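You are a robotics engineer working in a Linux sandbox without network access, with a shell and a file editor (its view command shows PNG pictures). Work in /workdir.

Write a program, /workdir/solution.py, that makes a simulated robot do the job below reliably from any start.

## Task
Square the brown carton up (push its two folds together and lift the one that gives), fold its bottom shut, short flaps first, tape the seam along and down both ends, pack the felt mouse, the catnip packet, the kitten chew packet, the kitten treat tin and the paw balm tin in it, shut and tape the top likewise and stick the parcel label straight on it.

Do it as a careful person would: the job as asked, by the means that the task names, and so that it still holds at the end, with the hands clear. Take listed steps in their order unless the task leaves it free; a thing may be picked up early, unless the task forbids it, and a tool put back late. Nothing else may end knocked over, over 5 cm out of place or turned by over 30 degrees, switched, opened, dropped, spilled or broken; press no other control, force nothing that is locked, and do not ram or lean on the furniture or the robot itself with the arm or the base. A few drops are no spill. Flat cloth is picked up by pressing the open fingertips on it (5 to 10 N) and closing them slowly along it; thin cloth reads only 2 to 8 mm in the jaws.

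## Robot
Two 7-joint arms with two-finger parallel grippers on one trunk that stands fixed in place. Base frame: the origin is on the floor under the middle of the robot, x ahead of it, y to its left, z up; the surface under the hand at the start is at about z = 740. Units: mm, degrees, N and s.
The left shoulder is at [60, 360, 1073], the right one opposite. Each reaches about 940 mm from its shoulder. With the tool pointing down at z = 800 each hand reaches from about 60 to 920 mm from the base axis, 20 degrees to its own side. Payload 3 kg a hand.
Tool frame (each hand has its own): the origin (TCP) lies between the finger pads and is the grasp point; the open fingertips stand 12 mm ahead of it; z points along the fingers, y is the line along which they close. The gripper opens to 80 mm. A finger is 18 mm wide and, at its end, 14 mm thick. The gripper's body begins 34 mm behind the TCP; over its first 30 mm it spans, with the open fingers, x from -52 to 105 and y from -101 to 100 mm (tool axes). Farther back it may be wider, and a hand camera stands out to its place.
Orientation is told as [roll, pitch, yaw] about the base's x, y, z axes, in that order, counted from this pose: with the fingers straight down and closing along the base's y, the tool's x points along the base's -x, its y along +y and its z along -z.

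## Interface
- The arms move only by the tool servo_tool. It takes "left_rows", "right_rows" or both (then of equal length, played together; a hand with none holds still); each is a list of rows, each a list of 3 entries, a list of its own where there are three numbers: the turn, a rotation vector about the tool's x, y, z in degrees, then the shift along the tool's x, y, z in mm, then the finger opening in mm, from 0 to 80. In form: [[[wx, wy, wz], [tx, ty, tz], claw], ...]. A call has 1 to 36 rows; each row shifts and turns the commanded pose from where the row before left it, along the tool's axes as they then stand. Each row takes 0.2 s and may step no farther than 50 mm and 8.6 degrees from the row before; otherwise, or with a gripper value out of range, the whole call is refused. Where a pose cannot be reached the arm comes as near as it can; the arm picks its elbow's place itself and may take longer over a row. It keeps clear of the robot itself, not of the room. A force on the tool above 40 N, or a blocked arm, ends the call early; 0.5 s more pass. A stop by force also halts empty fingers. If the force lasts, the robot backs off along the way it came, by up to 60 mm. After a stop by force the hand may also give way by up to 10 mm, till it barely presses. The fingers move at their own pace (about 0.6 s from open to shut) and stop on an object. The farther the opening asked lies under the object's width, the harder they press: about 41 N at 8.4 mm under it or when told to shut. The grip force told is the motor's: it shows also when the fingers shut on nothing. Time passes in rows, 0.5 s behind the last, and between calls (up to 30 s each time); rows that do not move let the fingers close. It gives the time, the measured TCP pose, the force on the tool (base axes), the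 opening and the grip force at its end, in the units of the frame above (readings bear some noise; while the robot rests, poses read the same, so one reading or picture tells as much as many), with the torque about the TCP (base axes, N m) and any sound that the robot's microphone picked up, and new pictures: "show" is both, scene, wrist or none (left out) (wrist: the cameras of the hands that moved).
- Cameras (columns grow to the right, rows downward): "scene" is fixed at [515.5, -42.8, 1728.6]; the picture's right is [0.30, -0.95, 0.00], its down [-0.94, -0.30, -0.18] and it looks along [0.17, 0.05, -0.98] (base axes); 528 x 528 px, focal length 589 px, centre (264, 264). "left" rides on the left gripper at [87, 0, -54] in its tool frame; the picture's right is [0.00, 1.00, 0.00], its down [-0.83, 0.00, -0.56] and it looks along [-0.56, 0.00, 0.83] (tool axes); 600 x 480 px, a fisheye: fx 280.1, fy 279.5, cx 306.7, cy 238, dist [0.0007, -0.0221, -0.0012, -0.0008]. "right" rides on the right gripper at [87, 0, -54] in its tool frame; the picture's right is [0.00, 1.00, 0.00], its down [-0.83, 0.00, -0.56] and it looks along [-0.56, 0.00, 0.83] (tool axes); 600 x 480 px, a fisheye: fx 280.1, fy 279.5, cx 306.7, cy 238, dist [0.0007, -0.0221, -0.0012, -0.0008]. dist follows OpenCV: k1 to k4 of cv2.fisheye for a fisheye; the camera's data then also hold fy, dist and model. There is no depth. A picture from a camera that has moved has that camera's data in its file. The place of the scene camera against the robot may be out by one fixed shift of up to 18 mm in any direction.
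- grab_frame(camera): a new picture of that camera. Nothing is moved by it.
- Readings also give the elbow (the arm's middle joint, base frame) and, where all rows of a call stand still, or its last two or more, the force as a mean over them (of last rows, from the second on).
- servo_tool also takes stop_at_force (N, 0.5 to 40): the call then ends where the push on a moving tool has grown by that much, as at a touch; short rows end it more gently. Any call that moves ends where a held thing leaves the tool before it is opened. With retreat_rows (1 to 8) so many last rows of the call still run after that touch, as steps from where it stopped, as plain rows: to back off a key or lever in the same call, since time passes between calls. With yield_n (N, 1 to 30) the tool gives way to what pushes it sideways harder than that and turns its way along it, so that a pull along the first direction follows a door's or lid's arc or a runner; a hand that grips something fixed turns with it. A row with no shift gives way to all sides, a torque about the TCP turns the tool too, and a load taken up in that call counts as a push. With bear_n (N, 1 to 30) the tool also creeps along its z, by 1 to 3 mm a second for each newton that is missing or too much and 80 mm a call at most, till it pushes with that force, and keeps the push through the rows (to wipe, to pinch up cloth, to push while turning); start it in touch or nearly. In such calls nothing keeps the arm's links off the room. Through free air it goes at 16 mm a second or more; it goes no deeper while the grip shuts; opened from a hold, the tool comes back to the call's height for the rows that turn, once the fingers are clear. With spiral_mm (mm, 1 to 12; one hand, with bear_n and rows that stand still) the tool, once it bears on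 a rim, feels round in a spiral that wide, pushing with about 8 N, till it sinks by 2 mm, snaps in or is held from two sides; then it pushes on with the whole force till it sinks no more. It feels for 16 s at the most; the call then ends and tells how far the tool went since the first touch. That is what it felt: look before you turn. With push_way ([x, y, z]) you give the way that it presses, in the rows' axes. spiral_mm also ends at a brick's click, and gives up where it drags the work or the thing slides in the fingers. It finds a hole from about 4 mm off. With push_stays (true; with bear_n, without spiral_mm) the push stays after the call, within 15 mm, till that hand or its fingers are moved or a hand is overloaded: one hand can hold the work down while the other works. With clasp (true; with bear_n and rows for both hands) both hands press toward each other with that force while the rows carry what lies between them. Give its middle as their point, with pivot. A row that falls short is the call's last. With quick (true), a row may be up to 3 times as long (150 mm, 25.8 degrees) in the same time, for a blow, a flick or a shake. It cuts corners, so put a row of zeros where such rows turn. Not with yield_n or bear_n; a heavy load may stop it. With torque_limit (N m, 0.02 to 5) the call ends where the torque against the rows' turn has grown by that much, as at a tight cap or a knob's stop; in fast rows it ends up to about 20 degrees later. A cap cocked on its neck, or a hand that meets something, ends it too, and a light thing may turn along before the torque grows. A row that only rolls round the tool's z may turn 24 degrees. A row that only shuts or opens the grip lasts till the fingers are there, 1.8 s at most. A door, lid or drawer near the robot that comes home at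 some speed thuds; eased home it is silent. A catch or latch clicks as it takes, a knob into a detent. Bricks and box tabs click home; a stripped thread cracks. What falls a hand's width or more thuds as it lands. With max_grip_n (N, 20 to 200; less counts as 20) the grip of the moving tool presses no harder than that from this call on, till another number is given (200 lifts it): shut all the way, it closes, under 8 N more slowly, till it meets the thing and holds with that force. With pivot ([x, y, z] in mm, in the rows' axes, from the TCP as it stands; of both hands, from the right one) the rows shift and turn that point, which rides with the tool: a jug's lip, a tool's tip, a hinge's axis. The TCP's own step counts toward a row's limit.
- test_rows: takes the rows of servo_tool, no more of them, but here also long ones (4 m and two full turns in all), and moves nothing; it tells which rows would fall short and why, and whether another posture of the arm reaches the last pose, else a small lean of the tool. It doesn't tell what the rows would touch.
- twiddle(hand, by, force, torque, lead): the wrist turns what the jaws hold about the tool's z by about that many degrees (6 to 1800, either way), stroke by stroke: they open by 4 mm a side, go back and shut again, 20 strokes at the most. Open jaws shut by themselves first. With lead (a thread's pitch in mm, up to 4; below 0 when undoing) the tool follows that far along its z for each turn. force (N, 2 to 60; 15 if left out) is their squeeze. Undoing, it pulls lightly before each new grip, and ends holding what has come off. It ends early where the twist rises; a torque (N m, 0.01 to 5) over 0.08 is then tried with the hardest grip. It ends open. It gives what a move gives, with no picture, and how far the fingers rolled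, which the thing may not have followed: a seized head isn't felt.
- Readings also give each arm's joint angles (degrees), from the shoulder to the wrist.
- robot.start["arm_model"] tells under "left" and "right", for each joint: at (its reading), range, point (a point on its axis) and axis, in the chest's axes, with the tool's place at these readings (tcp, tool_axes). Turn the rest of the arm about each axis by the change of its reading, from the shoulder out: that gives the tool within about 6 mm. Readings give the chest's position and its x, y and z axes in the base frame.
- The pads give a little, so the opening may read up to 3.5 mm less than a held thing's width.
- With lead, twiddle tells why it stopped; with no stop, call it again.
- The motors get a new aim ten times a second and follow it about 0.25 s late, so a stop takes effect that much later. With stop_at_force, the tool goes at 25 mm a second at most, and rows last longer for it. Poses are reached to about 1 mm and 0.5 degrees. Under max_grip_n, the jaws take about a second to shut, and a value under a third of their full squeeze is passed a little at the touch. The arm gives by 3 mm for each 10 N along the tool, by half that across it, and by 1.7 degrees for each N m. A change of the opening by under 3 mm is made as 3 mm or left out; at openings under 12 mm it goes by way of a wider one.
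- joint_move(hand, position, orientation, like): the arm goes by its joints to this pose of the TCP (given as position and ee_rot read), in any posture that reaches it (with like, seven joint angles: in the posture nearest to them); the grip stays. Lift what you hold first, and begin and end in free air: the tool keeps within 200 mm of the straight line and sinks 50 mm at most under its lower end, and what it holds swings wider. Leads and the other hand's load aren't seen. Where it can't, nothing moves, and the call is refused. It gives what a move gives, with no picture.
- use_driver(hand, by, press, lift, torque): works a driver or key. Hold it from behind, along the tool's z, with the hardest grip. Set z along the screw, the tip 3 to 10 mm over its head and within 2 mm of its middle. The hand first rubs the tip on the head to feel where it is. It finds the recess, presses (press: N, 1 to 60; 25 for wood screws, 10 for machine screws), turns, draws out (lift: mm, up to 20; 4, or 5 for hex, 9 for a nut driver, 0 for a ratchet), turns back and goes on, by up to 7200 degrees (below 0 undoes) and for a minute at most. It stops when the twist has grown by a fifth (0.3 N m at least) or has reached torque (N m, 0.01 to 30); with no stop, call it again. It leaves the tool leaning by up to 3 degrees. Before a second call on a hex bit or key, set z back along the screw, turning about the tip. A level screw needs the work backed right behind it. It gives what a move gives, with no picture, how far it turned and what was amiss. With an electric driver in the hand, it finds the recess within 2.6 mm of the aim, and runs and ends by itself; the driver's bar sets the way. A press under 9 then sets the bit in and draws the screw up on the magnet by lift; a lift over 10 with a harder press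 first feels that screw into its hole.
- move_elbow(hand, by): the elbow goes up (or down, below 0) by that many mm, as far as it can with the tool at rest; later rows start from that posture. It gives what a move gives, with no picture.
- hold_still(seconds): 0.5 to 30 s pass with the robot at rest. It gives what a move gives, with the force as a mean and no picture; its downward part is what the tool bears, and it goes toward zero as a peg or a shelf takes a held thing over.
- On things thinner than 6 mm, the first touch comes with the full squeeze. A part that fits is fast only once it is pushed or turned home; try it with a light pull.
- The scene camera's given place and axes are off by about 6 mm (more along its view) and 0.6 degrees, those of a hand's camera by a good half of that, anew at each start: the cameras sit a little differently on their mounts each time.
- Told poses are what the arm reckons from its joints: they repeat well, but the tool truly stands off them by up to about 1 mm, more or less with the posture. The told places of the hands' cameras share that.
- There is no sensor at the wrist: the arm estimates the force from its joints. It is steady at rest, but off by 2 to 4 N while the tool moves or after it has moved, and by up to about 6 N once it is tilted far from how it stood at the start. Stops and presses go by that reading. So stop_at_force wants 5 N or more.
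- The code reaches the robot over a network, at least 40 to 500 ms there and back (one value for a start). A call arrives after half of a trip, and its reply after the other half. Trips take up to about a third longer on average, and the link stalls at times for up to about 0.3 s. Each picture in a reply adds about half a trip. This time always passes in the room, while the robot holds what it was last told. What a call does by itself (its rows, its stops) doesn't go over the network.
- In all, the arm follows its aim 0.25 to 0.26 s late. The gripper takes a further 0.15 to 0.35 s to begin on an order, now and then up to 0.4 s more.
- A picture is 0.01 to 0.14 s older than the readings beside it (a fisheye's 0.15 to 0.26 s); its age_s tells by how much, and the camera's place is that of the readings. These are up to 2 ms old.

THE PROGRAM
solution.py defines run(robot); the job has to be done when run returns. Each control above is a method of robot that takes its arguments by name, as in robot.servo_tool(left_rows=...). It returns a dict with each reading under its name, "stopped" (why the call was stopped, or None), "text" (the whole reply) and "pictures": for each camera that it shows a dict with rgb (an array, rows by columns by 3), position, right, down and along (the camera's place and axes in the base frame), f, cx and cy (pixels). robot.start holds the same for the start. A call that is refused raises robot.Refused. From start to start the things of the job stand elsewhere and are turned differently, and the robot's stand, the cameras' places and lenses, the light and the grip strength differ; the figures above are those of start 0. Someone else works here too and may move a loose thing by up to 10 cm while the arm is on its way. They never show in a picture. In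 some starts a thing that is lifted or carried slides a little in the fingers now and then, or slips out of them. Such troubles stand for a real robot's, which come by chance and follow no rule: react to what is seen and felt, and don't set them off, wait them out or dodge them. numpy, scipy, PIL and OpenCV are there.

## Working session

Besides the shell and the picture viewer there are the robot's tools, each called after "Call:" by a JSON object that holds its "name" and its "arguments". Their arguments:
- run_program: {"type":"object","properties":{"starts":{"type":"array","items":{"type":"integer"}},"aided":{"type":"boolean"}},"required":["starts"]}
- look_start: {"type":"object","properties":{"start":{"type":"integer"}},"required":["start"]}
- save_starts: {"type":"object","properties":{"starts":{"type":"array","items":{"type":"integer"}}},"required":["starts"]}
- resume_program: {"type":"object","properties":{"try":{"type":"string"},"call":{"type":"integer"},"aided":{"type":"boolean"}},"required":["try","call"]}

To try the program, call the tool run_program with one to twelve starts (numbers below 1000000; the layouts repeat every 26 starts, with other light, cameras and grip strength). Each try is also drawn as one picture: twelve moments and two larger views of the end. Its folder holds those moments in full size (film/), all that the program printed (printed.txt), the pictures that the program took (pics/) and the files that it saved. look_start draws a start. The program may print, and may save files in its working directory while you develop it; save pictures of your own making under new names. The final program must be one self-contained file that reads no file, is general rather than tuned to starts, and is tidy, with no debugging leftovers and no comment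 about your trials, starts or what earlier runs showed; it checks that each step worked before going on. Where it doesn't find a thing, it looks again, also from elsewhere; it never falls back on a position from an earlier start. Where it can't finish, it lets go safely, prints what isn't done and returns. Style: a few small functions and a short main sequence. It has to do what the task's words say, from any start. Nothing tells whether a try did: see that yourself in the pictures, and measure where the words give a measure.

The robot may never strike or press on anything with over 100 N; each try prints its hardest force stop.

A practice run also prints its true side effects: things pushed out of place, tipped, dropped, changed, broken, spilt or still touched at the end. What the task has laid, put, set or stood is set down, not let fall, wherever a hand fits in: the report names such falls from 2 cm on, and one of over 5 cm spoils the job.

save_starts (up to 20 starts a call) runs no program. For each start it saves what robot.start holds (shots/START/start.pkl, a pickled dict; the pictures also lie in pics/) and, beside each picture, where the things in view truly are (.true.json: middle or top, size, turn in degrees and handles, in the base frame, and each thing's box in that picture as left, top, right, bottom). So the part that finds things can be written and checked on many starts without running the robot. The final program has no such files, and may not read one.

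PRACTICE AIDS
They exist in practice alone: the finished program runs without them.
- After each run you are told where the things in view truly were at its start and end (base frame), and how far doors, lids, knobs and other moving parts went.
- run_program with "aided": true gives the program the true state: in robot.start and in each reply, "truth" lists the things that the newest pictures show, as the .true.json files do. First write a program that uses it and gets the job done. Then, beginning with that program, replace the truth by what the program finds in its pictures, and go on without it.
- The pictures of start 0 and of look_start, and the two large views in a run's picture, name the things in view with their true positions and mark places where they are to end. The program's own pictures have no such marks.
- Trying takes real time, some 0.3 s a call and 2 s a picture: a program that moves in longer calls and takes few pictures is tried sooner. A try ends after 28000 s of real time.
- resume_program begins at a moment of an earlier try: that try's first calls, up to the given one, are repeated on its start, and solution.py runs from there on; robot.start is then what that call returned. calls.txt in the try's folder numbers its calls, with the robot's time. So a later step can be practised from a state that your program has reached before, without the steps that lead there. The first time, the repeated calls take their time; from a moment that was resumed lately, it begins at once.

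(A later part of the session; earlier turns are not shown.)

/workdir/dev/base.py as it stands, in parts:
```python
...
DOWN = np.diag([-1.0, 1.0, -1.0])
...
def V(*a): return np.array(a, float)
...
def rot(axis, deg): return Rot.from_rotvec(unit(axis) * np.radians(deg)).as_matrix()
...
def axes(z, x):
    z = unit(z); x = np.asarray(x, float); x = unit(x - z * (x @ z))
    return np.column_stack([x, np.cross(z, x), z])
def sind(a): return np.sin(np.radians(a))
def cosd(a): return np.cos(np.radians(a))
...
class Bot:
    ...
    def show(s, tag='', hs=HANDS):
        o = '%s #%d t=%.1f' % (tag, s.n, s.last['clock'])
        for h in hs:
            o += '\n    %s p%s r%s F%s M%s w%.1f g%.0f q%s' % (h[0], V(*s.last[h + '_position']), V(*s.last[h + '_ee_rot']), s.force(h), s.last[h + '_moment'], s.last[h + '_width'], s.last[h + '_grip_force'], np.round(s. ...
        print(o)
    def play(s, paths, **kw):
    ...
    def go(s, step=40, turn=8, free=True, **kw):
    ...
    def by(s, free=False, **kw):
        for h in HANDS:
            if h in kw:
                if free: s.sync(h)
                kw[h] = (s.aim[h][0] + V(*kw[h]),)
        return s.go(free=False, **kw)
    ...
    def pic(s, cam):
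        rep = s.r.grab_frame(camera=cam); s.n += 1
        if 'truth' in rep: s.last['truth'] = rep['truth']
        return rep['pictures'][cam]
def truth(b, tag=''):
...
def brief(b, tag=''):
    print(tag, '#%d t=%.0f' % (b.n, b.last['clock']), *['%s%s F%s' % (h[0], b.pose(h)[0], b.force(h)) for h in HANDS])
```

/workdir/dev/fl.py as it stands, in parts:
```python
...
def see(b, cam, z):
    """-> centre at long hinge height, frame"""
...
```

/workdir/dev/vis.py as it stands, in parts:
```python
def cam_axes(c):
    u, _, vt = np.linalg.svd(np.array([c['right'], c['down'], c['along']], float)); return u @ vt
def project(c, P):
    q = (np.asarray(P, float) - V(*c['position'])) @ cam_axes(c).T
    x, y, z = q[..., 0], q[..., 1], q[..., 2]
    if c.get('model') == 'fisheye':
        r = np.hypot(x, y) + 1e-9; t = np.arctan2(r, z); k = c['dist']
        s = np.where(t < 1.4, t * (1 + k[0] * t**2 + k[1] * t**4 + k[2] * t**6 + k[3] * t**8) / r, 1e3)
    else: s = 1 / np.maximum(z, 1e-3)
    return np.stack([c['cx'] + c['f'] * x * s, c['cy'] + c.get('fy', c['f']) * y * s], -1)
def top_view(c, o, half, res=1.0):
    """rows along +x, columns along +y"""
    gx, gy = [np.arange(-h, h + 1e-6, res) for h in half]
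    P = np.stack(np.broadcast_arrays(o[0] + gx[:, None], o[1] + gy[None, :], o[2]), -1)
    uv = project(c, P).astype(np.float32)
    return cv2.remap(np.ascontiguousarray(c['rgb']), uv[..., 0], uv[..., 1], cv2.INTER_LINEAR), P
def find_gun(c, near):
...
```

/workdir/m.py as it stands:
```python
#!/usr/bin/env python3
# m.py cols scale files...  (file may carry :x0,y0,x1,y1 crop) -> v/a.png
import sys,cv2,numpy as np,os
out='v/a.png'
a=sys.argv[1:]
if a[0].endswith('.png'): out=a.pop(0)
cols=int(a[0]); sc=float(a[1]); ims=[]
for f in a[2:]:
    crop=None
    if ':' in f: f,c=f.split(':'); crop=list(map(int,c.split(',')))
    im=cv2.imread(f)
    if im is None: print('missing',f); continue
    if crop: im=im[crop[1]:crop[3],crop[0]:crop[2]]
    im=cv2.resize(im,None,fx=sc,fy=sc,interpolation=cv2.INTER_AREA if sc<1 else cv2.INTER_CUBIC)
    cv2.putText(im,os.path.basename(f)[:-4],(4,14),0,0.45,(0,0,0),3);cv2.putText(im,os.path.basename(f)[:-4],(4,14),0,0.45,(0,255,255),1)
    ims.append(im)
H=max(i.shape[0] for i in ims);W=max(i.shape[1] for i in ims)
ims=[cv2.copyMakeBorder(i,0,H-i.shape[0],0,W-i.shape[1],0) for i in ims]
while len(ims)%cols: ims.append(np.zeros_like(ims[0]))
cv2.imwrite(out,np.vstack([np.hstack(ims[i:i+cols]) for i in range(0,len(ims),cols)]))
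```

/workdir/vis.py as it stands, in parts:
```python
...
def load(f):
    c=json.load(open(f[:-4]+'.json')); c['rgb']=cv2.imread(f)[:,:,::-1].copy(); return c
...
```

Call:
{"name": "run_program", "arguments": {"starts": [1,2,4,5,9,13], "aided": true}}

```text
start 1: the program ran to its end; ended at 18 s after 14 calls; force stops 0; side effects: none; picture: runs/024_start1/film.png
truly, at the start (base frame, mm): brown carton middle [667.0, 25.0, 742.0], turned -110.0 degrees; felt mouse middle [661.0, 223.0, 762.0], turned 0.0 degrees; brown carton inside top [630.0, 39.0, 828.0], turned -110.0 degrees; catnip packet middle [836.0, 363.0, 766.0], turned -88.0 degrees; kitten chew packet middle [752.0, 365.0, 767.0], turned -93.0 degrees; kitten treat tin middle [836.0, 243.0, 771.0], turned -90.0 degrees; paw balm tin middle [756.0, 265.0, 764.0], turned -90.0 degrees; parcel label middle [583.0, 347.0, 825.0], turned -90.0 degrees; label feeder middle [609.0, 347.0, 787.0], turned -90.0 degrees; brown carton back wall middle [608.0, -134.0, 752.0], turned to 178.0 degrees (shut 90.0, open 0.0); brown carton back bottom flap middle [525.0, -103.0, 752.0], turned to 0.0 degrees (shut 90.0, open 0.0); brown carton right bottom flap middle [520.0, -128.0, 745.0], turned to -0.0 degrees (shut 90.0, open 0.0); brown carton back top flap middle [691.0, -165.0, 752.0], turned to 0.0 degrees (shut 90.0, open 0.0); brown carton front bottom flap middle [584.0, 56.0, 742.0], turned to 0.0 degrees (shut 90.0, open 0.0); blue tape gun middle [687.0, -361.0, 779.0], turned 4.0 degrees; brown carton left wall middle [676.0, 49.0, 749.0], turned to 2.0 degrees (shut 90.0, open 0.0)
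truly, at the end (base frame, mm): brown carton middle [667.0, 25.0, 742.0], turned -110.0 degrees; felt mouse middle [661.0, 223.0, 762.0], turned 0.0 degrees; brown carton inside top [630.0, 39.0, 828.0], turned -110.0 degrees; catnip packet middle [836.0, 363.0, 766.0], turned -88.0 degrees; kitten chew packet middle [752.0, 365.0, 767.0], turned -93.0 degrees; kitten treat tin middle [836.0, 243.0, 771.0], turned -90.0 degrees; paw balm tin middle [756.0, 265.0, 764.0], turned -90.0 degrees; parcel label middle [583.0, 347.0, 825.0], turned -90.0 degrees; blue tape gun middle [687.0, -361.0, 779.0], turned 4.0 degrees; tape gun board middle [692.0, -360.0, 745.0], turned -88.0 degrees; label feeder middle [609.0, 347.0, 787.0], turned -90.0 degrees; goods board middle [700.0, 305.0, 745.0], turned -90.0 degrees; brown carton back top flap middle [691.0, -165.0, 752.0], turned to 0.0 degrees (shut 90.0, open 0.0); brown carton left wall middle [676.0, 49.0, 749.0], turned to 2.0 degrees (shut 90.0, open 0.0); brown carton left bottom flap middle [596.0, 78.0, 749.0], turned to 0.0 degrees (shut 90.0, open 0.0); brown carton left top flap middle [755.0, 19.0, 749.0], turned to 0.0 degrees (shut 90.0, open 0.0)
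truly, parts that move: brown carton back wall turns from 90 (shut) to 0 (open) degrees: 178 at the start, 178 to 178 on the way, 178 at the end; brown carton back bottom flap turns from 90 (shut) to 0 (open) degrees: 0 at the start, 0 to 0 on the way, 0 at the end; brown carton right bottom flap turns from 90 (shut) to 0 (open) degrees: -0 at the start, -0 to -0 on the way, -0 at the end; brown carton back top flap turns from 90 (shut) to 0 (open) degrees: 0 at the start, 0 to 0 on the way, 0 at the end; brown carton front bottom flap turns from 90 (shut) to 0 (open) degrees: 0 at the start, 0 to 0 on the way, 0 at the end; brown carton left wall turns from 90 (shut) to 0 (open) degrees: 2 at the start, 2 to 2 on the way, 2 at the end; brown carton left bottom flap turns from 90 (shut) to 0 (open) degrees: 0 at the start, 0 to 0 on the way, 0 at the end; brown carton right top flap turns from 90 (shut) to 0 (open) degrees: -0 at the start, -0 to -0 on the way, -0 at the end
GRIP 22.1 22.1 0.0 0.0
blue tape gun [687.0, -361.0, 779.0] 4.0
tape gun board [692.0, -360.0, 745.0] -88.0
blue tape gun [687.0, -361.0, 779.0] 4.0
tape gun board [692.0, -360.0, 745.0] -88.0
blue tape gun [687.0, -361.0, 779.0] 4.0
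tape gun board [692.0, -360.0, 745.0] -88.0
blue tape gun [687.0, -361.0, 779.0] 4.0
tape gun board [692.0, -360.0, 745.0] -88.0

start 2: the program ran to its end; ended at 16 s after 14 calls; force stops 0; side effects: none; picture: runs/024_start2/film.png
truly, at the start (base frame, mm): brown carton middle [713.0, -43.0, 742.0], turned -108.0 degrees; felt mouse middle [664.0, 127.0, 762.0], turned -1.0 degrees; brown carton inside top [676.0, -31.0, 828.0], turned -108.0 degrees; catnip packet middle [841.0, 265.0, 766.0], turned -89.0 degrees; kitten chew packet middle [757.0, 268.0, 767.0], turned -94.0 degrees; kitten treat tin middle [839.0, 145.0, 771.0], turned -91.0 degrees; paw balm tin middle [760.0, 168.0, 764.0], turned -91.0 degrees; parcel label middle [587.0, 252.0, 825.0], turned -91.0 degrees; label feeder middle [613.0, 251.0, 787.0], turned -91.0 degrees; brown carton back bottom flap middle [577.0, -177.0, 752.0], turned to 0.0 degrees (shut 90.0, open 0.0); brown carton back wall middle [661.0, -205.0, 752.0], turned to 178.0 degrees (shut 90.0, open 0.0); brown carton right bottom flap middle [573.0, -203.0, 745.0], turned to -0.0 degrees (shut 90.0, open 0.0); brown carton right wall middle [654.0, -229.0, 745.0], turned to 2.0 degrees (shut 90.0, open 0.0); brown carton back top flap middle [746.0, -232.0, 752.0], turned to 0.0 degrees (shut 90.0, open 0.0); brown carton right top flap middle [735.0, -254.0, 745.0], turned to -0.0 degrees (shut 90.0, open 0.0); brown carton front bottom flap middle [629.0, -16.0, 742.0], turned to 0.0 degrees (shut 90.0, open 0.0)
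truly, at the end (base frame, mm): brown carton middle [713.0, -43.0, 742.0], turned -108.0 degrees; felt mouse middle [664.0, 127.0, 762.0], turned -1.0 degrees; brown carton inside top [676.0, -31.0, 828.0], turned -108.0 degrees; catnip packet middle [841.0, 265.0, 766.0], turned -89.0 degrees; kitten chew packet middle [757.0, 268.0, 767.0], turned -94.0 degrees; kitten treat tin middle [839.0, 145.0, 771.0], turned -91.0 degrees; paw balm tin middle [760.0, 168.0, 764.0], turned -91.0 degrees; parcel label middle [587.0, 252.0, 825.0], turned -91.0 degrees; label feeder middle [613.0, 251.0, 787.0], turned -91.0 degrees; blue tape gun middle [687.0, -432.0, 779.0], turned 1.0 degrees; goods board middle [704.0, 208.0, 745.0], turned -91.0 degrees; brown carton right top flap middle [735.0, -254.0, 745.0], turned to -0.0 degrees (shut 90.0, open 0.0); brown carton back top flap middle [746.0, -232.0, 752.0], turned to 0.0 degrees (shut 90.0, open 0.0); tape gun board middle [692.0, -431.0, 745.0], turned -91.0 degrees; brown carton right wall middle [654.0, -229.0, 745.0], turned to 2.0 degrees (shut 90.0, open 0.0); brown carton back wall middle [661.0, -205.0, 752.0], turned to 178.0 degrees (shut 90.0, open 0.0)
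truly, parts that move: brown carton back bottom flap turns from 90 (shut) to 0 (open) degrees: 0 at the start, 0 to 0 on the way, 0 at the end; brown carton back wall turns from 90 (shut) to 0 (open) degrees: 178 at the start, 178 to 178 on the way, 178 at the end; brown carton right bottom flap turns from 90 (shut) to 0 (open) degrees: -0 at the start, -0 to -0 on the way, -0 at the end; brown carton right wall turns from 90 (shut) to 0 (open) degrees: 2 at the start, 2 to 2 on the way, 2 at the end; brown carton back top flap turns from 90 (shut) to 0 (open) degrees: 0 at the start, 0 to 0 on the way, 0 at the end; brown carton right top flap turns from 90 (shut) to 0 (open) degrees: -0 at the start, -0 to -0 on the way, -0 at the end; brown carton front bottom flap turns from 90 (shut) to 0 (open) degrees: 0 at the start, 0 to 0 on the way, 0 at the end
GRIP 22.5 23.9 0.0 0.0
blue tape gun [687.0, -432.0, 779.0] 1.0
tape gun board [692.0, -431.0, 745.0] -91.0
blue tape gun [687.0, -432.0, 779.0] 1.0
tape gun board [692.0, -431.0, 745.0] -91.0
blue tape gun [687.0, -432.0, 779.0] 1.0
tape gun board [692.0, -431.0, 745.0] -91.0
blue tape gun [687.0, -432.0, 779.0] 1.0
tape gun board [692.0, -431.0, 745.0] -91.0

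start 4: the program ran to its end; ended at 16 s after 14 calls; force stops 0; side effects: none; picture: runs/024_start4/film.png
truly, at the start (base frame, mm): brown carton middle [627.0, -23.0, 742.0], turned -56.0 degrees; felt mouse middle [661.0, 173.0, 762.0], turned 0.0 degrees; brown carton inside top [594.0, -46.0, 828.0], turned -56.0 degrees; catnip packet middle [836.0, 313.0, 766.0], turned -88.0 degrees; kitten chew packet middle [752.0, 315.0, 767.0], turned -93.0 degrees; kitten treat tin middle [836.0, 193.0, 771.0], turned -90.0 degrees; paw balm tin middle [756.0, 215.0, 764.0], turned -90.0 degrees; parcel label middle [583.0, 297.0, 825.0], turned -90.0 degrees; label feeder middle [609.0, 297.0, 787.0], turned -90.0 degrees; goods board middle [700.0, 255.0, 745.0], turned -90.0 degrees; brown carton left bottom flap middle [542.0, -50.0, 749.0], turned to 0.0 degrees (shut 90.0, open 0.0); brown carton front bottom flap middle [553.0, -73.0, 742.0], turned to 0.0 degrees (shut 90.0, open 0.0); brown carton back bottom flap middle [647.0, -214.0, 752.0], turned to 0.0 degrees (shut 90.0, open 0.0); brown carton left wall middle [613.0, -3.0, 749.0], turned to 2.0 degrees (shut 90.0, open 0.0); brown carton back wall middle [721.0, -165.0, 752.0], turned to 178.0 degrees (shut 90.0, open 0.0); brown carton left top flap middle [683.0, 45.0, 749.0], turned to 0.0 degrees (shut 90.0, open 0.0)
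truly, at the end (base frame, mm): brown carton middle [627.0, -23.0, 742.0], turned -56.0 degrees; felt mouse middle [661.0, 173.0, 762.0], turned 0.0 degrees; brown carton inside top [594.0, -46.0, 828.0], turned -56.0 degrees; catnip packet middle [836.0, 313.0, 766.0], turned -88.0 degrees; kitten chew packet middle [752.0, 315.0, 767.0], turned -93.0 degrees; kitten treat tin middle [836.0, 193.0, 771.0], turned -90.0 degrees; paw balm tin middle [756.0, 215.0, 764.0], turned -90.0 degrees; parcel label middle [583.0, 297.0, 825.0], turned -90.0 degrees; label feeder middle [609.0, 297.0, 787.0], turned -90.0 degrees; blue tape gun middle [665.0, -445.0, 779.0], turned 8.0 degrees; goods board middle [700.0, 255.0, 745.0], turned -90.0 degrees; brown carton back bottom flap middle [647.0, -214.0, 752.0], turned to 0.0 degrees (shut 90.0, open 0.0); tape gun board middle [670.0, -444.0, 745.0], turned -84.0 degrees; brown carton back wall middle [721.0, -165.0, 752.0], turned to 178.0 degrees (shut 90.0, open 0.0); brown carton left top flap middle [683.0, 45.0, 749.0], turned to 0.0 degrees (shut 90.0, open 0.0); brown carton front top flap middle [701.0, 26.0, 742.0], turned to 0.0 degrees (shut 90.0, open 0.0)
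truly, parts that move: brown carton left bottom flap turns from 90 (shut) to 0 (open) degrees: 0 at the start, 0 to 0 on the way, 0 at the end; brown carton front bottom flap turns from 90 (shut) to 0 (open) degrees: 0 at the start, 0 to 0 on the way, 0 at the end; brown carton back bottom flap turns from 90 (shut) to 0 (open) degrees: 0 at the start, 0 to 0 on the way, 0 at the end; brown carton left wall turns from 90 (shut) to 0 (open) degrees: 2 at the start, 2 to 2 on the way, 2 at the end; brown carton back wall turns from 90 (shut) to 0 (open) degrees: 178 at the start, 178 to 178 on the way, 178 at the end; brown carton left top flap turns from 90 (shut) to 0 (open) degrees: 0 at the start, 0 to 0 on the way, 0 at the end; brown carton front top flap turns from 90 (shut) to 0 (open) degrees: 0 at the start, 0 to 0 on the way, 0 at the end; brown carton right bottom flap turns from 90 (shut) to 0 (open) degrees: -0 at the start, -0 to -0 on the way, -0 at the end
GRIP 17.5 17.0 0.0 0.0
blue tape gun [665.0, -445.0, 779.0] 8.0
tape gun board [670.0, -444.0, 745.0] -84.0
blue tape gun [665.0, -445.0, 779.0] 8.0
tape gun board [670.0, -444.0, 745.0] -84.0
blue tape gun [665.0, -445.0, 779.0] 8.0
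tape gun board [670.0, -444.0, 745.0] -84.0
blue tape gun [665.0, -445.0, 779.0] 8.0
tape gun board [670.0, -444.0, 745.0] -84.0

start 5: the program ran to its end; ended at 18 s after 14 calls; force stops 0; side effects: none; picture: runs/024_start5/film.png
truly, at the start (base frame, mm): brown carton middle [714.0, -48.0, 742.0], turned -81.0 degrees; felt mouse middle [717.0, 126.0, 762.0], turned 0.0 degrees; brown carton inside top [675.0, -54.0, 828.0], turned -81.0 degrees; catnip packet middle [892.0, 266.0, 766.0], turned -88.0 degrees; kitten chew packet middle [808.0, 268.0, 767.0], turned -93.0 degrees; kitten treat tin middle [892.0, 146.0, 771.0], turned -90.0 degrees; paw balm tin middle [812.0, 168.0, 764.0], turned -90.0 degrees; parcel label middle [639.0, 250.0, 825.0], turned -90.0 degrees; tea towel middle [500.0, 652.0, 882.0], its own corners [[333.0, 765.0, 880.0], [335.0, 761.0, 882.0], [342.0, 762.0, 883.0], [346.0, 762.0, 886.0]], 27% lying open; ironing board middle [400.0, 650.0, 439.0], turned 0.0 degrees; brown carton back bottom flap middle [652.0, -229.0, 752.0], turned to 0.0 degrees (shut 90.0, open 0.0); brown carton front bottom flap middle [626.0, -61.0, 742.0], turned to 0.0 degrees (shut 90.0, open 0.0); brown carton left bottom flap middle [626.0, -36.0, 749.0], turned to 0.0 degrees (shut 90.0, open 0.0); brown carton back wall middle [740.0, -216.0, 752.0], turned to 178.0 degrees (shut 90.0, open 0.0); brown carton left wall middle [710.0, -23.0, 749.0], turned to 2.0 degrees (shut 90.0, open 0.0); brown carton back top flap middle [828.0, -202.0, 752.0], turned to 0.0 degrees (shut 90.0, open 0.0)
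truly, at the end (base frame, mm): brown carton middle [714.0, -48.0, 742.0], turned -81.0 degrees; felt mouse middle [717.0, 126.0, 762.0], turned 0.0 degrees; brown carton inside top [675.0, -54.0, 828.0], turned -81.0 degrees; catnip packet middle [892.0, 266.0, 766.0], turned -88.0 degrees; kitten chew packet middle [808.0, 268.0, 767.0], turned -93.0 degrees; kitten treat tin middle [892.0, 146.0, 771.0], turned -90.0 degrees; paw balm tin middle [812.0, 168.0, 764.0], turned -90.0 degrees; parcel label middle [639.0, 250.0, 825.0], turned -90.0 degrees; label feeder middle [665.0, 250.0, 787.0], turned -90.0 degrees; blue tape gun middle [717.0, -454.0, 779.0], turned -11.0 degrees; goods board middle [756.0, 208.0, 745.0], turned -90.0 degrees; brown carton back bottom flap middle [652.0, -229.0, 752.0], turned to 0.0 degrees (shut 90.0, open 0.0); brown carton back wall middle [740.0, -216.0, 752.0], turned to 178.0 degrees (shut 90.0, open 0.0); tape gun board middle [721.0, -454.0, 745.0], turned -103.0 degrees; brown carton back top flap middle [828.0, -202.0, 752.0], turned to 0.0 degrees (shut 90.0, open 0.0); brown carton left wall middle [710.0, -23.0, 749.0], turned to 2.0 degrees (shut 90.0, open 0.0)
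truly, parts that move: brown carton back bottom flap turns from 90 (shut) to 0 (open) degrees: 0 at the start, 0 to 0 on the way, 0 at the end; brown carton front bottom flap turns from 90 (shut) to 0 (open) degrees: 0 at the start, 0 to 0 on the way, 0 at the end; brown carton left bottom flap turns from 90 (shut) to 0 (open) degrees: 0 at the start, 0 to 0 on the way, 0 at the end; brown carton back wall turns from 90 (shut) to 0 (open) degrees: 178 at the start, 178 to 178 on the way, 178 at the end; brown carton left wall turns from 90 (shut) to 0 (open) degrees: 2 at the start, 2 to 2 on the way, 2 at the end; brown carton back top flap turns from 90 (shut) to 0 (open) degrees: 0 at the start, 0 to 0 on the way, 0 at the end; brown carton right bottom flap turns from 90 (shut) to 0 (open) degrees: -0 at the start, -0 to -0 on the way, -0 at the end; brown carton right wall turns from 90 (shut) to 0 (open) degrees: 2 at the start, 2 to 2 on the way, 2 at the end
GRIP 21.0 21.3 0.0 0.0
blue tape gun [717.0, -454.0, 779.0] -11.0
tape gun board [721.0, -454.0, 745.0] -103.0
blue tape gun [717.0, -454.0, 779.0] -11.0
tape gun board [721.0, -454.0, 745.0] -103.0
blue tape gun [717.0, -454.0, 779.0] -11.0
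tape gun board [721.0, -454.0, 745.0] -103.0
blue tape gun [717.0, -454.0, 779.0] -11.0
tape gun board [721.0, -454.0, 745.0] -103.0

start 9: the program ran to its end; ended at 16 s after 14 calls; force stops 0; side effects: none; picture: runs/024_start9/film.png
truly, at the start (base frame, mm): brown carton middle [729.0, 42.0, 742.0], turned -104.0 degrees; felt mouse middle [711.0, 223.0, 762.0], turned 0.0 degrees; brown carton inside top [691.0, 52.0, 828.0], turned -104.0 degrees; catnip packet middle [886.0, 363.0, 766.0], turned -88.0 degrees; kitten chew packet middle [802.0, 365.0, 767.0], turned -93.0 degrees; kitten treat tin middle [886.0, 243.0, 771.0], turned -90.0 degrees; paw balm tin middle [806.0, 265.0, 764.0], turned -90.0 degrees; parcel label middle [633.0, 347.0, 825.0], turned -90.0 degrees; brown carton back bottom flap middle [602.0, -101.0, 752.0], turned to 0.0 degrees (shut 90.0, open 0.0); brown carton right bottom flap middle [600.0, -126.0, 745.0], turned to -0.0 degrees (shut 90.0, open 0.0); brown carton back wall middle [689.0, -122.0, 752.0], turned to 178.0 degrees (shut 90.0, open 0.0); label feeder middle [659.0, 347.0, 787.0], turned -90.0 degrees; brown carton back top flap middle [775.0, -144.0, 752.0], turned to 0.0 degrees (shut 90.0, open 0.0); brown carton front bottom flap middle [643.0, 64.0, 742.0], turned to 0.0 degrees (shut 90.0, open 0.0); brown carton left bottom flap middle [653.0, 87.0, 749.0], turned to 0.0 degrees (shut 90.0, open 0.0); brown carton left wall middle [735.0, 67.0, 749.0], turned to 2.0 degrees (shut 90.0, open 0.0)
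truly, at the end (base frame, mm): brown carton middle [729.0, 42.0, 742.0], turned -104.0 degrees; felt mouse middle [711.0, 223.0, 762.0], turned 0.0 degrees; brown carton inside top [691.0, 52.0, 828.0], turned -104.0 degrees; catnip packet middle [886.0, 363.0, 766.0], turned -88.0 degrees; kitten chew packet middle [802.0, 365.0, 767.0], turned -93.0 degrees; kitten treat tin middle [886.0, 243.0, 771.0], turned -90.0 degrees; paw balm tin middle [806.0, 265.0, 764.0], turned -90.0 degrees; parcel label middle [633.0, 347.0, 825.0], turned -90.0 degrees; blue tape gun middle [759.0, -402.0, 779.0], turned -2.0 degrees; label feeder middle [659.0, 347.0, 787.0], turned -90.0 degrees; tape gun board middle [764.0, -402.0, 745.0], turned -94.0 degrees; goods board middle [750.0, 305.0, 745.0], turned -90.0 degrees; brown carton left bottom flap middle [653.0, 87.0, 749.0], turned to 0.0 degrees (shut 90.0, open 0.0); brown carton left wall middle [735.0, 67.0, 749.0], turned to 2.0 degrees (shut 90.0, open 0.0); brown carton right top flap middle [765.0, -167.0, 745.0], turned to -0.0 degrees (shut 90.0, open 0.0); brown carton front bottom flap middle [643.0, 64.0, 742.0], turned to 0.0 degrees (shut 90.0, open 0.0)
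truly, parts that move: brown carton back bottom flap turns from 90 (shut) to 0 (open) degrees: 0 at the start, 0 to 0 on the way, 0 at the end; brown carton right bottom flap turns from 90 (shut) to 0 (open) degrees: -0 at the start, -0 to -0 on the way, -0 at the end; brown carton back wall turns from 90 (shut) to 0 (open) degrees: 178 at the start, 178 to 178 on the way, 178 at the end; brown carton back top flap turns from 90 (shut) to 0 (open) degrees: 0 at the start, 0 to 0 on the way, 0 at the end; brown carton front bottom flap turns from 90 (shut) to 0 (open) degrees: 0 at the start, 0 to 0 on the way, 0 at the end; brown carton left bottom flap turns from 90 (shut) to 0 (open) degrees: 0 at the start, 0 to 0 on the way, 0 at the end; brown carton left wall turns from 90 (shut) to 0 (open) degrees: 2 at the start, 2 to 2 on the way, 2 at the end; brown carton right wall turns from 90 (shut) to 0 (open) degrees: 2 at the start, 2 to 2 on the way, 2 at the end
GRIP 23.1 26.6 0.0 0.0
blue tape gun [759.0, -402.0, 779.0] -2.0
tape gun board [764.0, -402.0, 745.0] -94.0
blue tape gun [759.0, -402.0, 779.0] -2.0
tape gun board [764.0, -402.0, 745.0] -94.0
blue tape gun [759.0, -402.0, 779.0] -2.0
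tape gun board [764.0, -402.0, 745.0] -94.0
blue tape gun [759.0, -402.0, 779.0] -2.0
tape gun board [764.0, -402.0, 745.0] -94.0

start 13: the program ran to its end; ended at 18 s after 14 calls; force stops 0; side effects: none; picture: runs/024_start13/film.png
truly, at the start (base frame, mm): brown carton middle [694.0, -104.0, 742.0], turned -99.0 degrees; felt mouse middle [667.0, 128.0, 762.0], turned 0.0 degrees; brown carton inside top [655.0, -97.0, 828.0], turned -99.0 degrees; catnip packet middle [842.0, 268.0, 766.0], turned -88.0 degrees; kitten chew packet middle [758.0, 270.0, 767.0], turned -93.0 degrees; kitten treat tin middle [842.0, 148.0, 771.0], turned -90.0 degrees; paw balm tin middle [762.0, 170.0, 764.0], turned -90.0 degrees; parcel label middle [589.0, 252.0, 825.0], turned -90.0 degrees; brown carton back bottom flap middle [578.0, -257.0, 752.0], turned to 0.0 degrees (shut 90.0, open 0.0); label feeder middle [615.0, 252.0, 787.0], turned -90.0 degrees; brown carton back wall middle [666.0, -271.0, 752.0], turned to 178.0 degrees (shut 90.0, open 0.0); brown carton front bottom flap middle [606.0, -89.0, 742.0], turned to 0.0 degrees (shut 90.0, open 0.0); brown carton left bottom flap middle [614.0, -65.0, 749.0], turned to 0.0 degrees (shut 90.0, open 0.0); brown carton left wall middle [698.0, -79.0, 749.0], turned to 2.0 degrees (shut 90.0, open 0.0); brown carton back top flap middle [754.0, -286.0, 752.0], turned to 0.0 degrees (shut 90.0, open 0.0); goods board middle [706.0, 210.0, 745.0], turned -90.0 degrees
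truly, at the end (base frame, mm): brown carton middle [694.0, -104.0, 742.0], turned -99.0 degrees; felt mouse middle [667.0, 128.0, 762.0], turned 0.0 degrees; brown carton inside top [655.0, -97.0, 828.0], turned -99.0 degrees; catnip packet middle [842.0, 268.0, 766.0], turned -88.0 degrees; kitten chew packet middle [758.0, 270.0, 767.0], turned -93.0 degrees; kitten treat tin middle [842.0, 148.0, 771.0], turned -90.0 degrees; paw balm tin middle [762.0, 170.0, 764.0], turned -90.0 degrees; parcel label middle [589.0, 252.0, 825.0], turned -90.0 degrees; label feeder middle [615.0, 252.0, 787.0], turned -90.0 degrees; goods board middle [706.0, 210.0, 745.0], turned -90.0 degrees; brown carton back top flap middle [754.0, -286.0, 752.0], turned to 0.0 degrees (shut 90.0, open 0.0); brown carton back wall middle [666.0, -271.0, 752.0], turned to 178.0 degrees (shut 90.0, open 0.0); blue tape gun middle [756.0, -501.0, 779.0], turned 18.0 degrees; brown carton back bottom flap middle [578.0, -257.0, 752.0], turned to 0.0 degrees (shut 90.0, open 0.0); tape gun board middle [761.0, -499.0, 745.0], turned -74.0 degrees; brown carton front top flap middle [781.0, -118.0, 742.0], turned to 0.0 degrees (shut 90.0, open 0.0)
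truly, parts that move: brown carton back bottom flap turns from 90 (shut) to 0 (open) degrees: 0 at the start, 0 to 0 on the way, 0 at the end; brown carton back wall turns from 90 (shut) to 0 (open) degrees: 178 at the start, 178 to 178 on the way, 178 at the end; brown carton front bottom flap turns from 90 (shut) to 0 (open) degrees: 0 at the start, 0 to 0 on the way, 0 at the end; brown carton left bottom flap turns from 90 (shut) to 0 (open) degrees: 0 at the start, 0 to 0 on the way, 0 at the end; brown carton left wall turns from 90 (shut) to 0 (open) degrees: 2 at the start, 2 to 2 on the way, 2 at the end; brown carton back top flap turns from 90 (shut) to 0 (open) degrees: 0 at the start, 0 to 0 on the way, 0 at the end; brown carton front top flap turns from 90 (shut) to 0 (open) degrees: 0 at the start, 0 to 0 on the way, 0 at the end; brown carton right top flap turns from 90 (shut) to 0 (open) degrees: -0 at the start, -0 to -0 on the way, -0 at the end
GRIP 16.3 19.3 0.0 0.0
blue tape gun [756.0, -501.0, 779.0] 18.0
tape gun board [761.0, -499.0, 745.0] -74.0
blue tape gun [756.0, -501.0, 779.0] 18.0
blue tape gun [756.0, -501.0, 779.0] 18.0
tape gun board [761.0, -499.0, 745.0] -74.0
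blue tape gun [756.0, -501.0, 779.0] 18.0
tape gun board [761.0, -499.0, 745.0] -74.0
```

```bash
cd /workdir
ls runs/024_start1/pics | grep png | tr '\n' ' '; cat runs/024_start1/pics/001_left.json; ./m.py 4 0.66 runs/024_start1/pics/00[1-9]_*.png runs/024_start1/pics/01*.png runs/024_start13/pics/00[1-9]_*.png runs/024_start13/pics/01*.png
```

```text
000_left.png 000_right.png 000_scene.png 005_left.png 006_right.png 008_left.png 009_right.png 012_left.png 013_right.png 015_left.png 016_right.png cat: runs/024_start1/pics/001_left.json: No such file or directory
```

View /workdir/v/a.png

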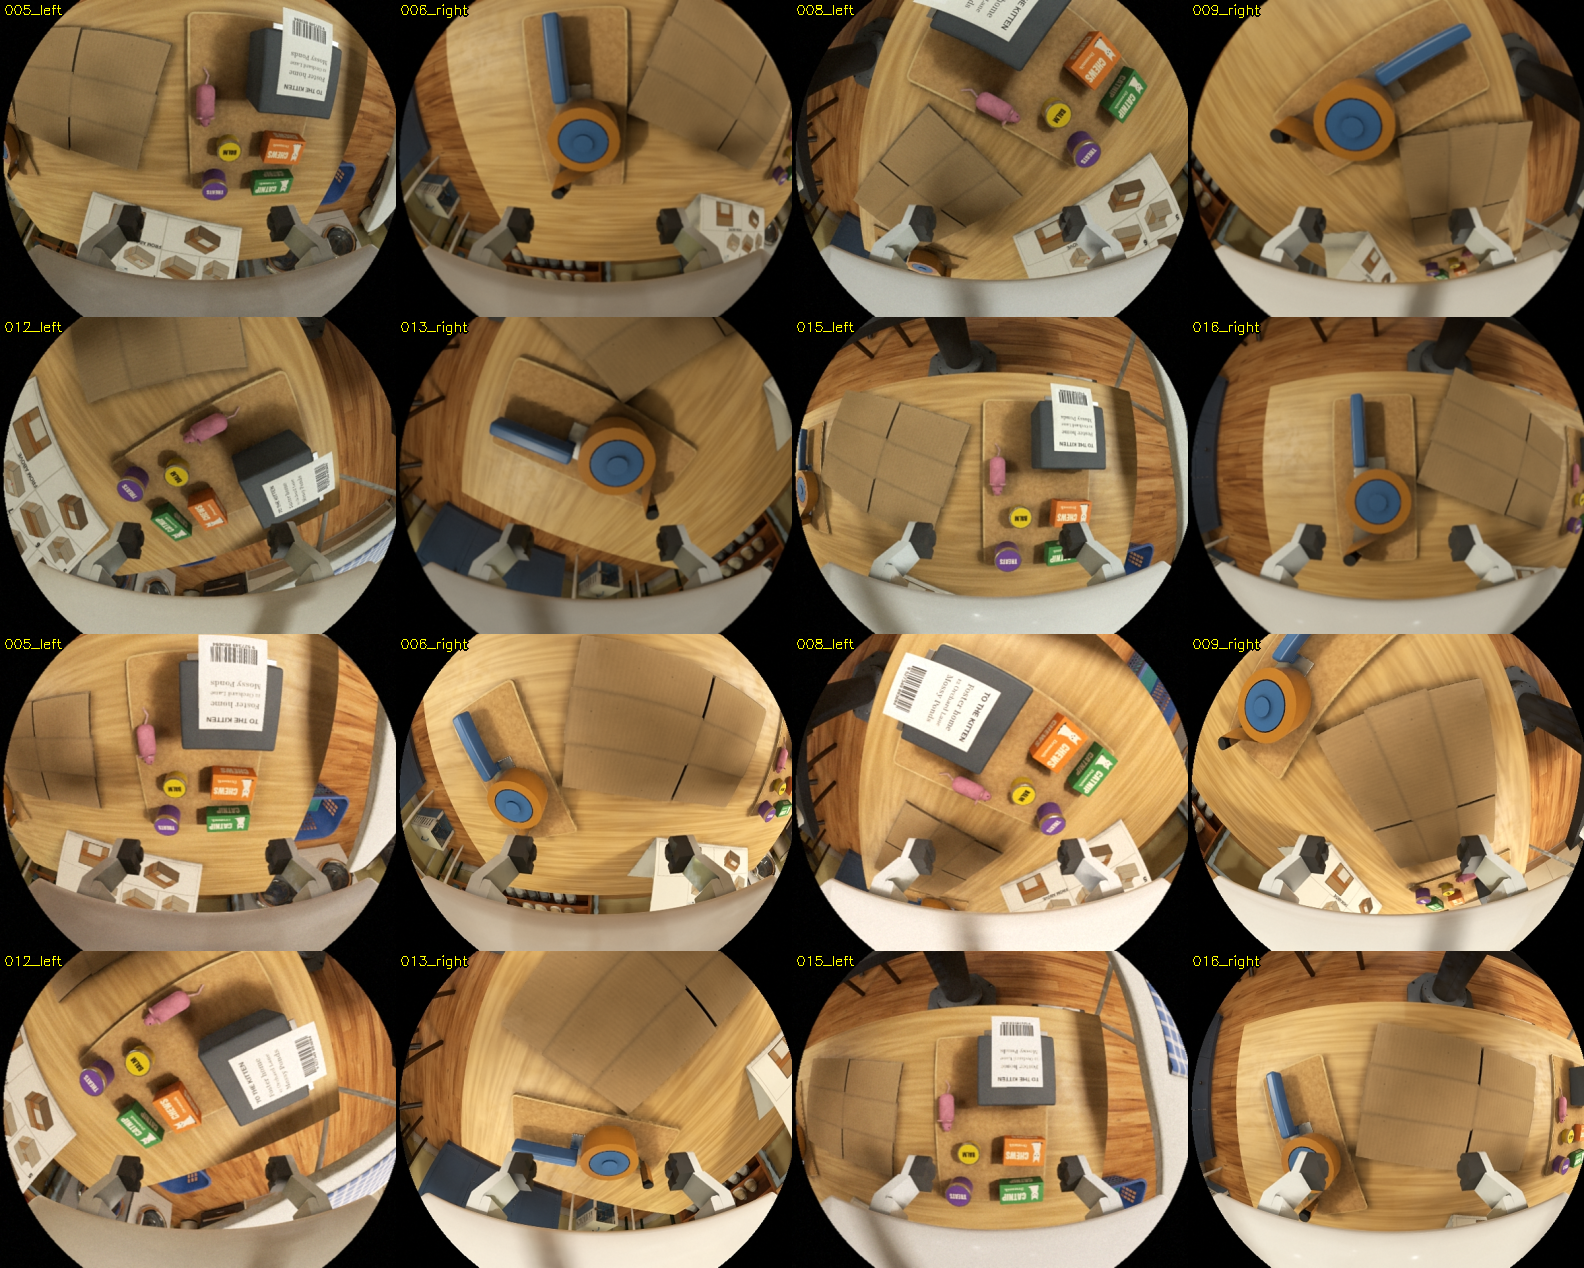

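```bash
cd /workdir && cat > dev/cal.py <<'EOF'
from scipy.optimize import least_squares
def rays(c, uv):
    """unit rays in the camera's own axes"""
    x, y = (uv[..., 0] - c['cx']) / c['f'], (uv[..., 1] - c['cy']) / c['fy']
    r = np.hypot(x, y) + 1e-9; t = r.copy(); k = c['dist']
    for _ in range(8): t = r / (1 + k[0] * t**2 + k[1] * t**4 + k[2] * t**6 + k[3] * t**8)
    return np.stack([x / r * np.sin(t), y / r * np.sin(t), np.cos(t)], -1)
def clear_of_hand(c, uv):
    u, v = (uv[..., 0] - c['cx']) / c['f'], (uv[..., 1] - c['cy']) / c['fy']
    return (np.hypot(u, v) < 1.0) & (uv[..., 1] > 2) & (v < np.where((abs(u) > 0.22) & (abs(u) < 0.8), 0.2, 0.55))
def corrected(c, d):
    A = cam_axes(c); B = Rot.from_rotvec(np.radians(d[3:])).as_matrix() @ A
    return dict(c, position=V(*c['position']) + d[:3] @ A, right=B[0], down=B[1], along=B[2])
def calibrate(views, centre):
    d = np.zeros(6)
    for rounds in range(2):
        tracks = []
        for z in (745, 790):
            flat = []
            for c in views:
                c = corrected(c, d); im, P = top_view(c, (*centre, z), (260, 260))
                g = np.log(im.astype(np.float32).sum(2) + 30); g = cv2.GaussianBlur(g, (0, 0), 1.0) - cv2.GaussianBlur(g, (0, 0), 6)
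                flat.append((c, np.clip(128 + 128 * np.tanh(g * 8), 0, 255).astype(np.uint8), cv2.erode(clear_of_hand(c, project(c, P)).astype(np.uint8), np.ones((15, 15)))))
            for i in range(len(views)):
                for j in range(i):
                    (ci, gi, mi), (cj, gj, mj) = flat[i], flat[j]
                    a = cv2.goodFeaturesToTrack(gi, 250, 0.01, 12, mask=mi & mj, blockSize=9)
                    if a is None: continue
                    lk = dict(winSize=(21, 21), maxLevel=2)
                    q = cv2.calcOpticalFlowPyrLK(gi, gj, a, None, **lk)[0]; back = cv2.calcOpticalFlowPyrLK(gj, gi, q, None, **lk)[0]
                    for p0, p1, p2 in zip(a[:, 0], q[:, 0], back[:, 0]):
                        if np.linalg.norm(p2 - p0) > 0.5 or np.linalg.norm(p1 - p0) > (25, 6)[rounds]: continue
                        if cv2.matchTemplate(cv2.getRectSubPix(gi, (19, 19), tuple(map(float, p0))), cv2.getRectSubPix(gj, (19, 19), tuple(map(float, p1))), cv2.TM_CCOEFF_NORMED)[0, 0] < 0.7: continue
                        tracks.append((i, j, rays(ci, project(ci, P[0, 0] + V(p0[1], p0[0], 0))), rays(cj, project(cj, P[0, 0] + V(p1[1], p1[0], 0)))))
        I, J, ri, rj = (np.array(v) for v in zip(*tracks))
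        def meet(d):
            C = [corrected(c, d) for c in views]; O = np.array([c['position'] for c in C]); A = np.array([cam_axes(c) for c in C])
            a, b = np.einsum('nk,nkl->nl', ri, A[I]), np.einsum('nk,nkl->nl', rj, A[J]); n = np.cross(a, b); s = np.linalg.norm(n, axis=1); w = O[J] - O[I]
            return (w * n).sum(1) / s, O[I] + a * ((np.cross(w, b) * n).sum(1) / s**2)[:, None]
        for scale in (2, 0.4):
            d = least_squares(lambda d: np.r_[meet(d)[0], d / V(10, 10, 10, 1, 1, 1)], d, loss='cauchy', f_scale=scale).x
    return d, meet(d)
EOF
cat > t1.py <<'EOF'
exec(open('dev/base.py').read()); exec(open('dev/vis.py').read()); exec(open('dev/cal.py').read())
from vis import load
import glob,time,re
np.set_printoptions(precision=2)
for s in (1,2,4,5,9,13):
  for h,ctr in (('left',(680,180)),('right',(680,-300))):
    vs=[load(f) for f in sorted(glob.glob('runs/024_start%d/pics/*_%s.png'%(s,h)))[1:]]
    t=time.time(); d,(e,P)=calibrate(vs,ctr); ok=abs(e)<0.5
    zz=P[ok,2]; H=np.histogram(zz,np.arange(730,832,2))[0]
    print(s,h,d,len(e),'med %.2f'%np.median(abs(e)),'z peaks',[(731+2*int(i),int(H[i])) for i in np.argsort(-H)[:5]],'%.1fs'%(time.time()-t))
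    if h=='right':
        g=re.search(r'blue tape gun \[(.*?)\] (\S+)',open('runs/024_start%d/printed.txt'%s).read()); gc=V(*eval(g[1])); yaw=float(g[2]); u=rot(Z,yaw)@X; v=np.cross(Z,u)
        for c in vs:
            r=find_gun(corrected(c,d),(700,-400))
            if r: print('      hub',V((r[0]-gc)@u,(r[0]-gc)@v),'handle',V((r[2]-gc)@u,(r[2]-gc)@v),'dyaw %.1f'%(np.degrees(np.arctan2(r[1][1],r[1][0]))-yaw))
EOF
python3 t1.py
```

```text
1 left [-2.71  1.61 -6.9  -0.4  -0.18  0.19] 601 med 0.34 z peaks [(751, 96), (753, 47), (749, 45), (755, 26), (743, 24)] 1.6s
1 right [ 1.6  -1.87 -6.08  0.11 -0.    0.2 ] 576 med 0.30 z peaks [(749, 105), (751, 94), (803, 44), (747, 38), (753, 31)] 1.3s
      hub [34.26  9.63] handle [-87.64 -18.89] dyaw -0.1
      hub [35.15  8.07] handle [-88.46 -17.87] dyaw -0.2
      hub [35.32 10.56] handle [-89.83 -16.55] dyaw 4.1
      hub [35.72  9.03] handle [-89.12 -18.11] dyaw 0.6
2 left [ 4.04  1.12 -6.43  0.06  0.16  0.09] 454 med 0.47 z peaks [(751, 30), (755, 25), (785, 24), (783, 22), (753, 20)] 1.4s
2 right [ 0.61  0.48  8.47 -0.04 -0.3  -0.21] 742 med 0.24 z peaks [(753, 144), (755, 134), (751, 127), (749, 42), (805, 25)] 1.4s
      hub [36.19 10.37] handle [-85.23 -12.51] dyaw -1.0
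      hub [36.69 10.36] handle [-89.58  -8.83] dyaw 4.7
      hub [36.69 10.36] handle [-87.93 -16.41] dyaw 1.0
4 left [ 3.74 -1.46  1.11  0.22 -0.17 -0.04] 535 med 0.29 z peaks [(755, 83), (757, 66), (753, 32), (759, 25), (787, 19)] 1.5s
4 right [-0.7  -0.84 10.27  0.36  0.26  0.11] 581 med 0.41 z peaks [(751, 97), (753, 59), (749, 51), (755, 25), (745, 19)] 1.3s
      hub [35.4  11.18] handle [-87.5  -11.18] dyaw -0.4
      hub [36.53 12.03] handle [-87.99  -8.57] dyaw 6.0
      hub [36.39 11.04] handle [-89.02 -15.29] dyaw 2.0
5 left [-0.62  1.17  1.93 -0.53 -0.08 -0.02] 416 med 0.38 z peaks [(757, 39), (759, 38), (755, 24), (789, 18), (753, 14)] 1.4s
5 right [-2.55 -0.27 10.16  0.    0.33 -0.01] 644 med 0.33 z peaks [(751, 129), (749, 97), (753, 72), (747, 29), (755, 16)] 1.4s
      hub [34.56  8.25] handle [-87.25 -14.73] dyaw -0.3
      hub [34.47  8.74] handle [-89.21 -14.98] dyaw 4.8
      hub [32.41  9.14] handle [-88.84 -17.7 ] dyaw 1.8
9 left [-1.28  2.8   5.11 -0.34 -0.24  0.31] 515 med 0.43 z peaks [(757, 49), (759, 46), (761, 39), (755, 34), (751, 22)] 1.4s
9 right [ 1.63 -0.37  4.79  0.07  0.42 -0.26] 600 med 0.34 z peaks [(755, 128), (753, 84), (757, 32), (745, 24), (751, 22)] 1.3s
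      hub [32.6  12.14] handle [-85.46 -16.41] dyaw 0.0
      hub [32.61 11.65] handle [-86.53 -14.84] dyaw -0.1
      hub [32.6  12.14] handle [-85.63 -12.  ] dyaw 2.0
      hub [33.61 11.68] handle [-87.94 -16.44] dyaw -0.1
13 left [-1.19  0.55 -5.67  0.02  0.14  0.1 ] 439 med 0.31 z peaks [(751, 57), (753, 33), (781, 32), (749, 26), (785, 24)] 1.3s
13 right [-1.76  3.51  0.12  0.07  0.06  0.04] 845 med 0.20 z peaks [(753, 274), (751, 130), (749, 98), (755, 52), (741, 16)] 1.5s
      hub [35.81 11.5 ] handle [-86.51  -7.  ] dyaw -0.6
```

```bash
cd /workdir
cat > dev/gun.py <<'EOF'
GRASP = V(-186, 33.5, -9); LEAN = 12
def gun_pose(roller, u, v):
    w = np.cross(u, v)
    return roller + np.column_stack([u, v, w]) @ GRASP, axes(u * sind(LEAN) - w * cosd(LEAN), -u)
def take_gun(b):
    b.pic('right'); g = truth(b).get('blue tape gun', dict(centre=[740, -451, 779], yaw=16))
    u = rot(Z, g['yaw']) @ X; v = np.cross(Z, u); roller = V(*g['centre']) + 141.5 * u - 50.5 * v
    p, R = gun_pose(roller, u, v)
    b.go(right=(p + Z * 70, R, 55))
    b.go(right=(p, R), step=15)
    b.go(right=(p, R, 0), free=False, max_grip_n=200); b.show('grip', ['right'])
    b.by(right=Z * 60, step=10); b.show('lift', ['right']); b.pic('right'); truth(b)
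    return p, R
def on_box(box, x, z, g):
    c, F = box; ex = F[:, 0]
    return gun_pose(c + Z * 1.8 + ex * x + Z * z, ex * sind(g) - Z * cosd(g), ex * cosd(g) + Z * sind(g))
EOF
cat > dev/e1.py <<'EOF'
def look(b, tag):
    b.show(tag, ['right']); b.pic('scene'); b.pic('left'); t = truth(b)
    for k, e in t.items():
        if 'tape' in k and 'gun' not in k: print(k, e)
def run(robot):
    b = Bot(robot); b.claw = {'left': 50, 'right': 0}
    b.go(left=((516.5, -30, 925),), step=5); box = see(b, 'right', 916.5)
    b.go(right=((640, -400, 1000), DOWN, 55))
    take_gun(b)
    b.by(right=Z * 250)
    b.go(right=on_box(box, 170, 60, 0))
    b.go(right=on_box(box, 140, -50, -5), step=20); look(b, 'beside')
    W = 113.6 + 12
    for d in (0, 4, 8, 11):
        b.go(right=on_box(box, W - d, -50, -5), step=3, free=False); brief(b, 'press%d' % d)
    for z in (-35, -20, -5):
        b.go(right=on_box(box, W - 11, z, -5), step=5, free=False); brief(b, 'up%d' % z)
    look(b, 'up')
    b.play({'right': [on_box(box, 111.6 + np.interp(a, [0, 90], [3, 9]) * cosd(a), -2 + 9 * sind(a), -5 - a / 9) for a in (0, 20, 40, 60, 80, 90)]}); brief(b, 'corner')
    for x in (90, 60, 30):
        b.go(right=on_box(box, x, 7, -20), step=5, free=False); brief(b, 'top%d' % x)
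    look(b, 'top')
    b.by(left=Z * 40, step=10, free=True); look(b, 'left up')
    b.go(left=(box[0] + V(40, 190, 130), axes(-Z - Y * 0.3, Y), 50)); look(b, 'left side')
EOF
cat dev/base.py dev/sq.py dev/fl.py dev/gun.py dev/e1.py > solution.py
```

```text
(no output)
```

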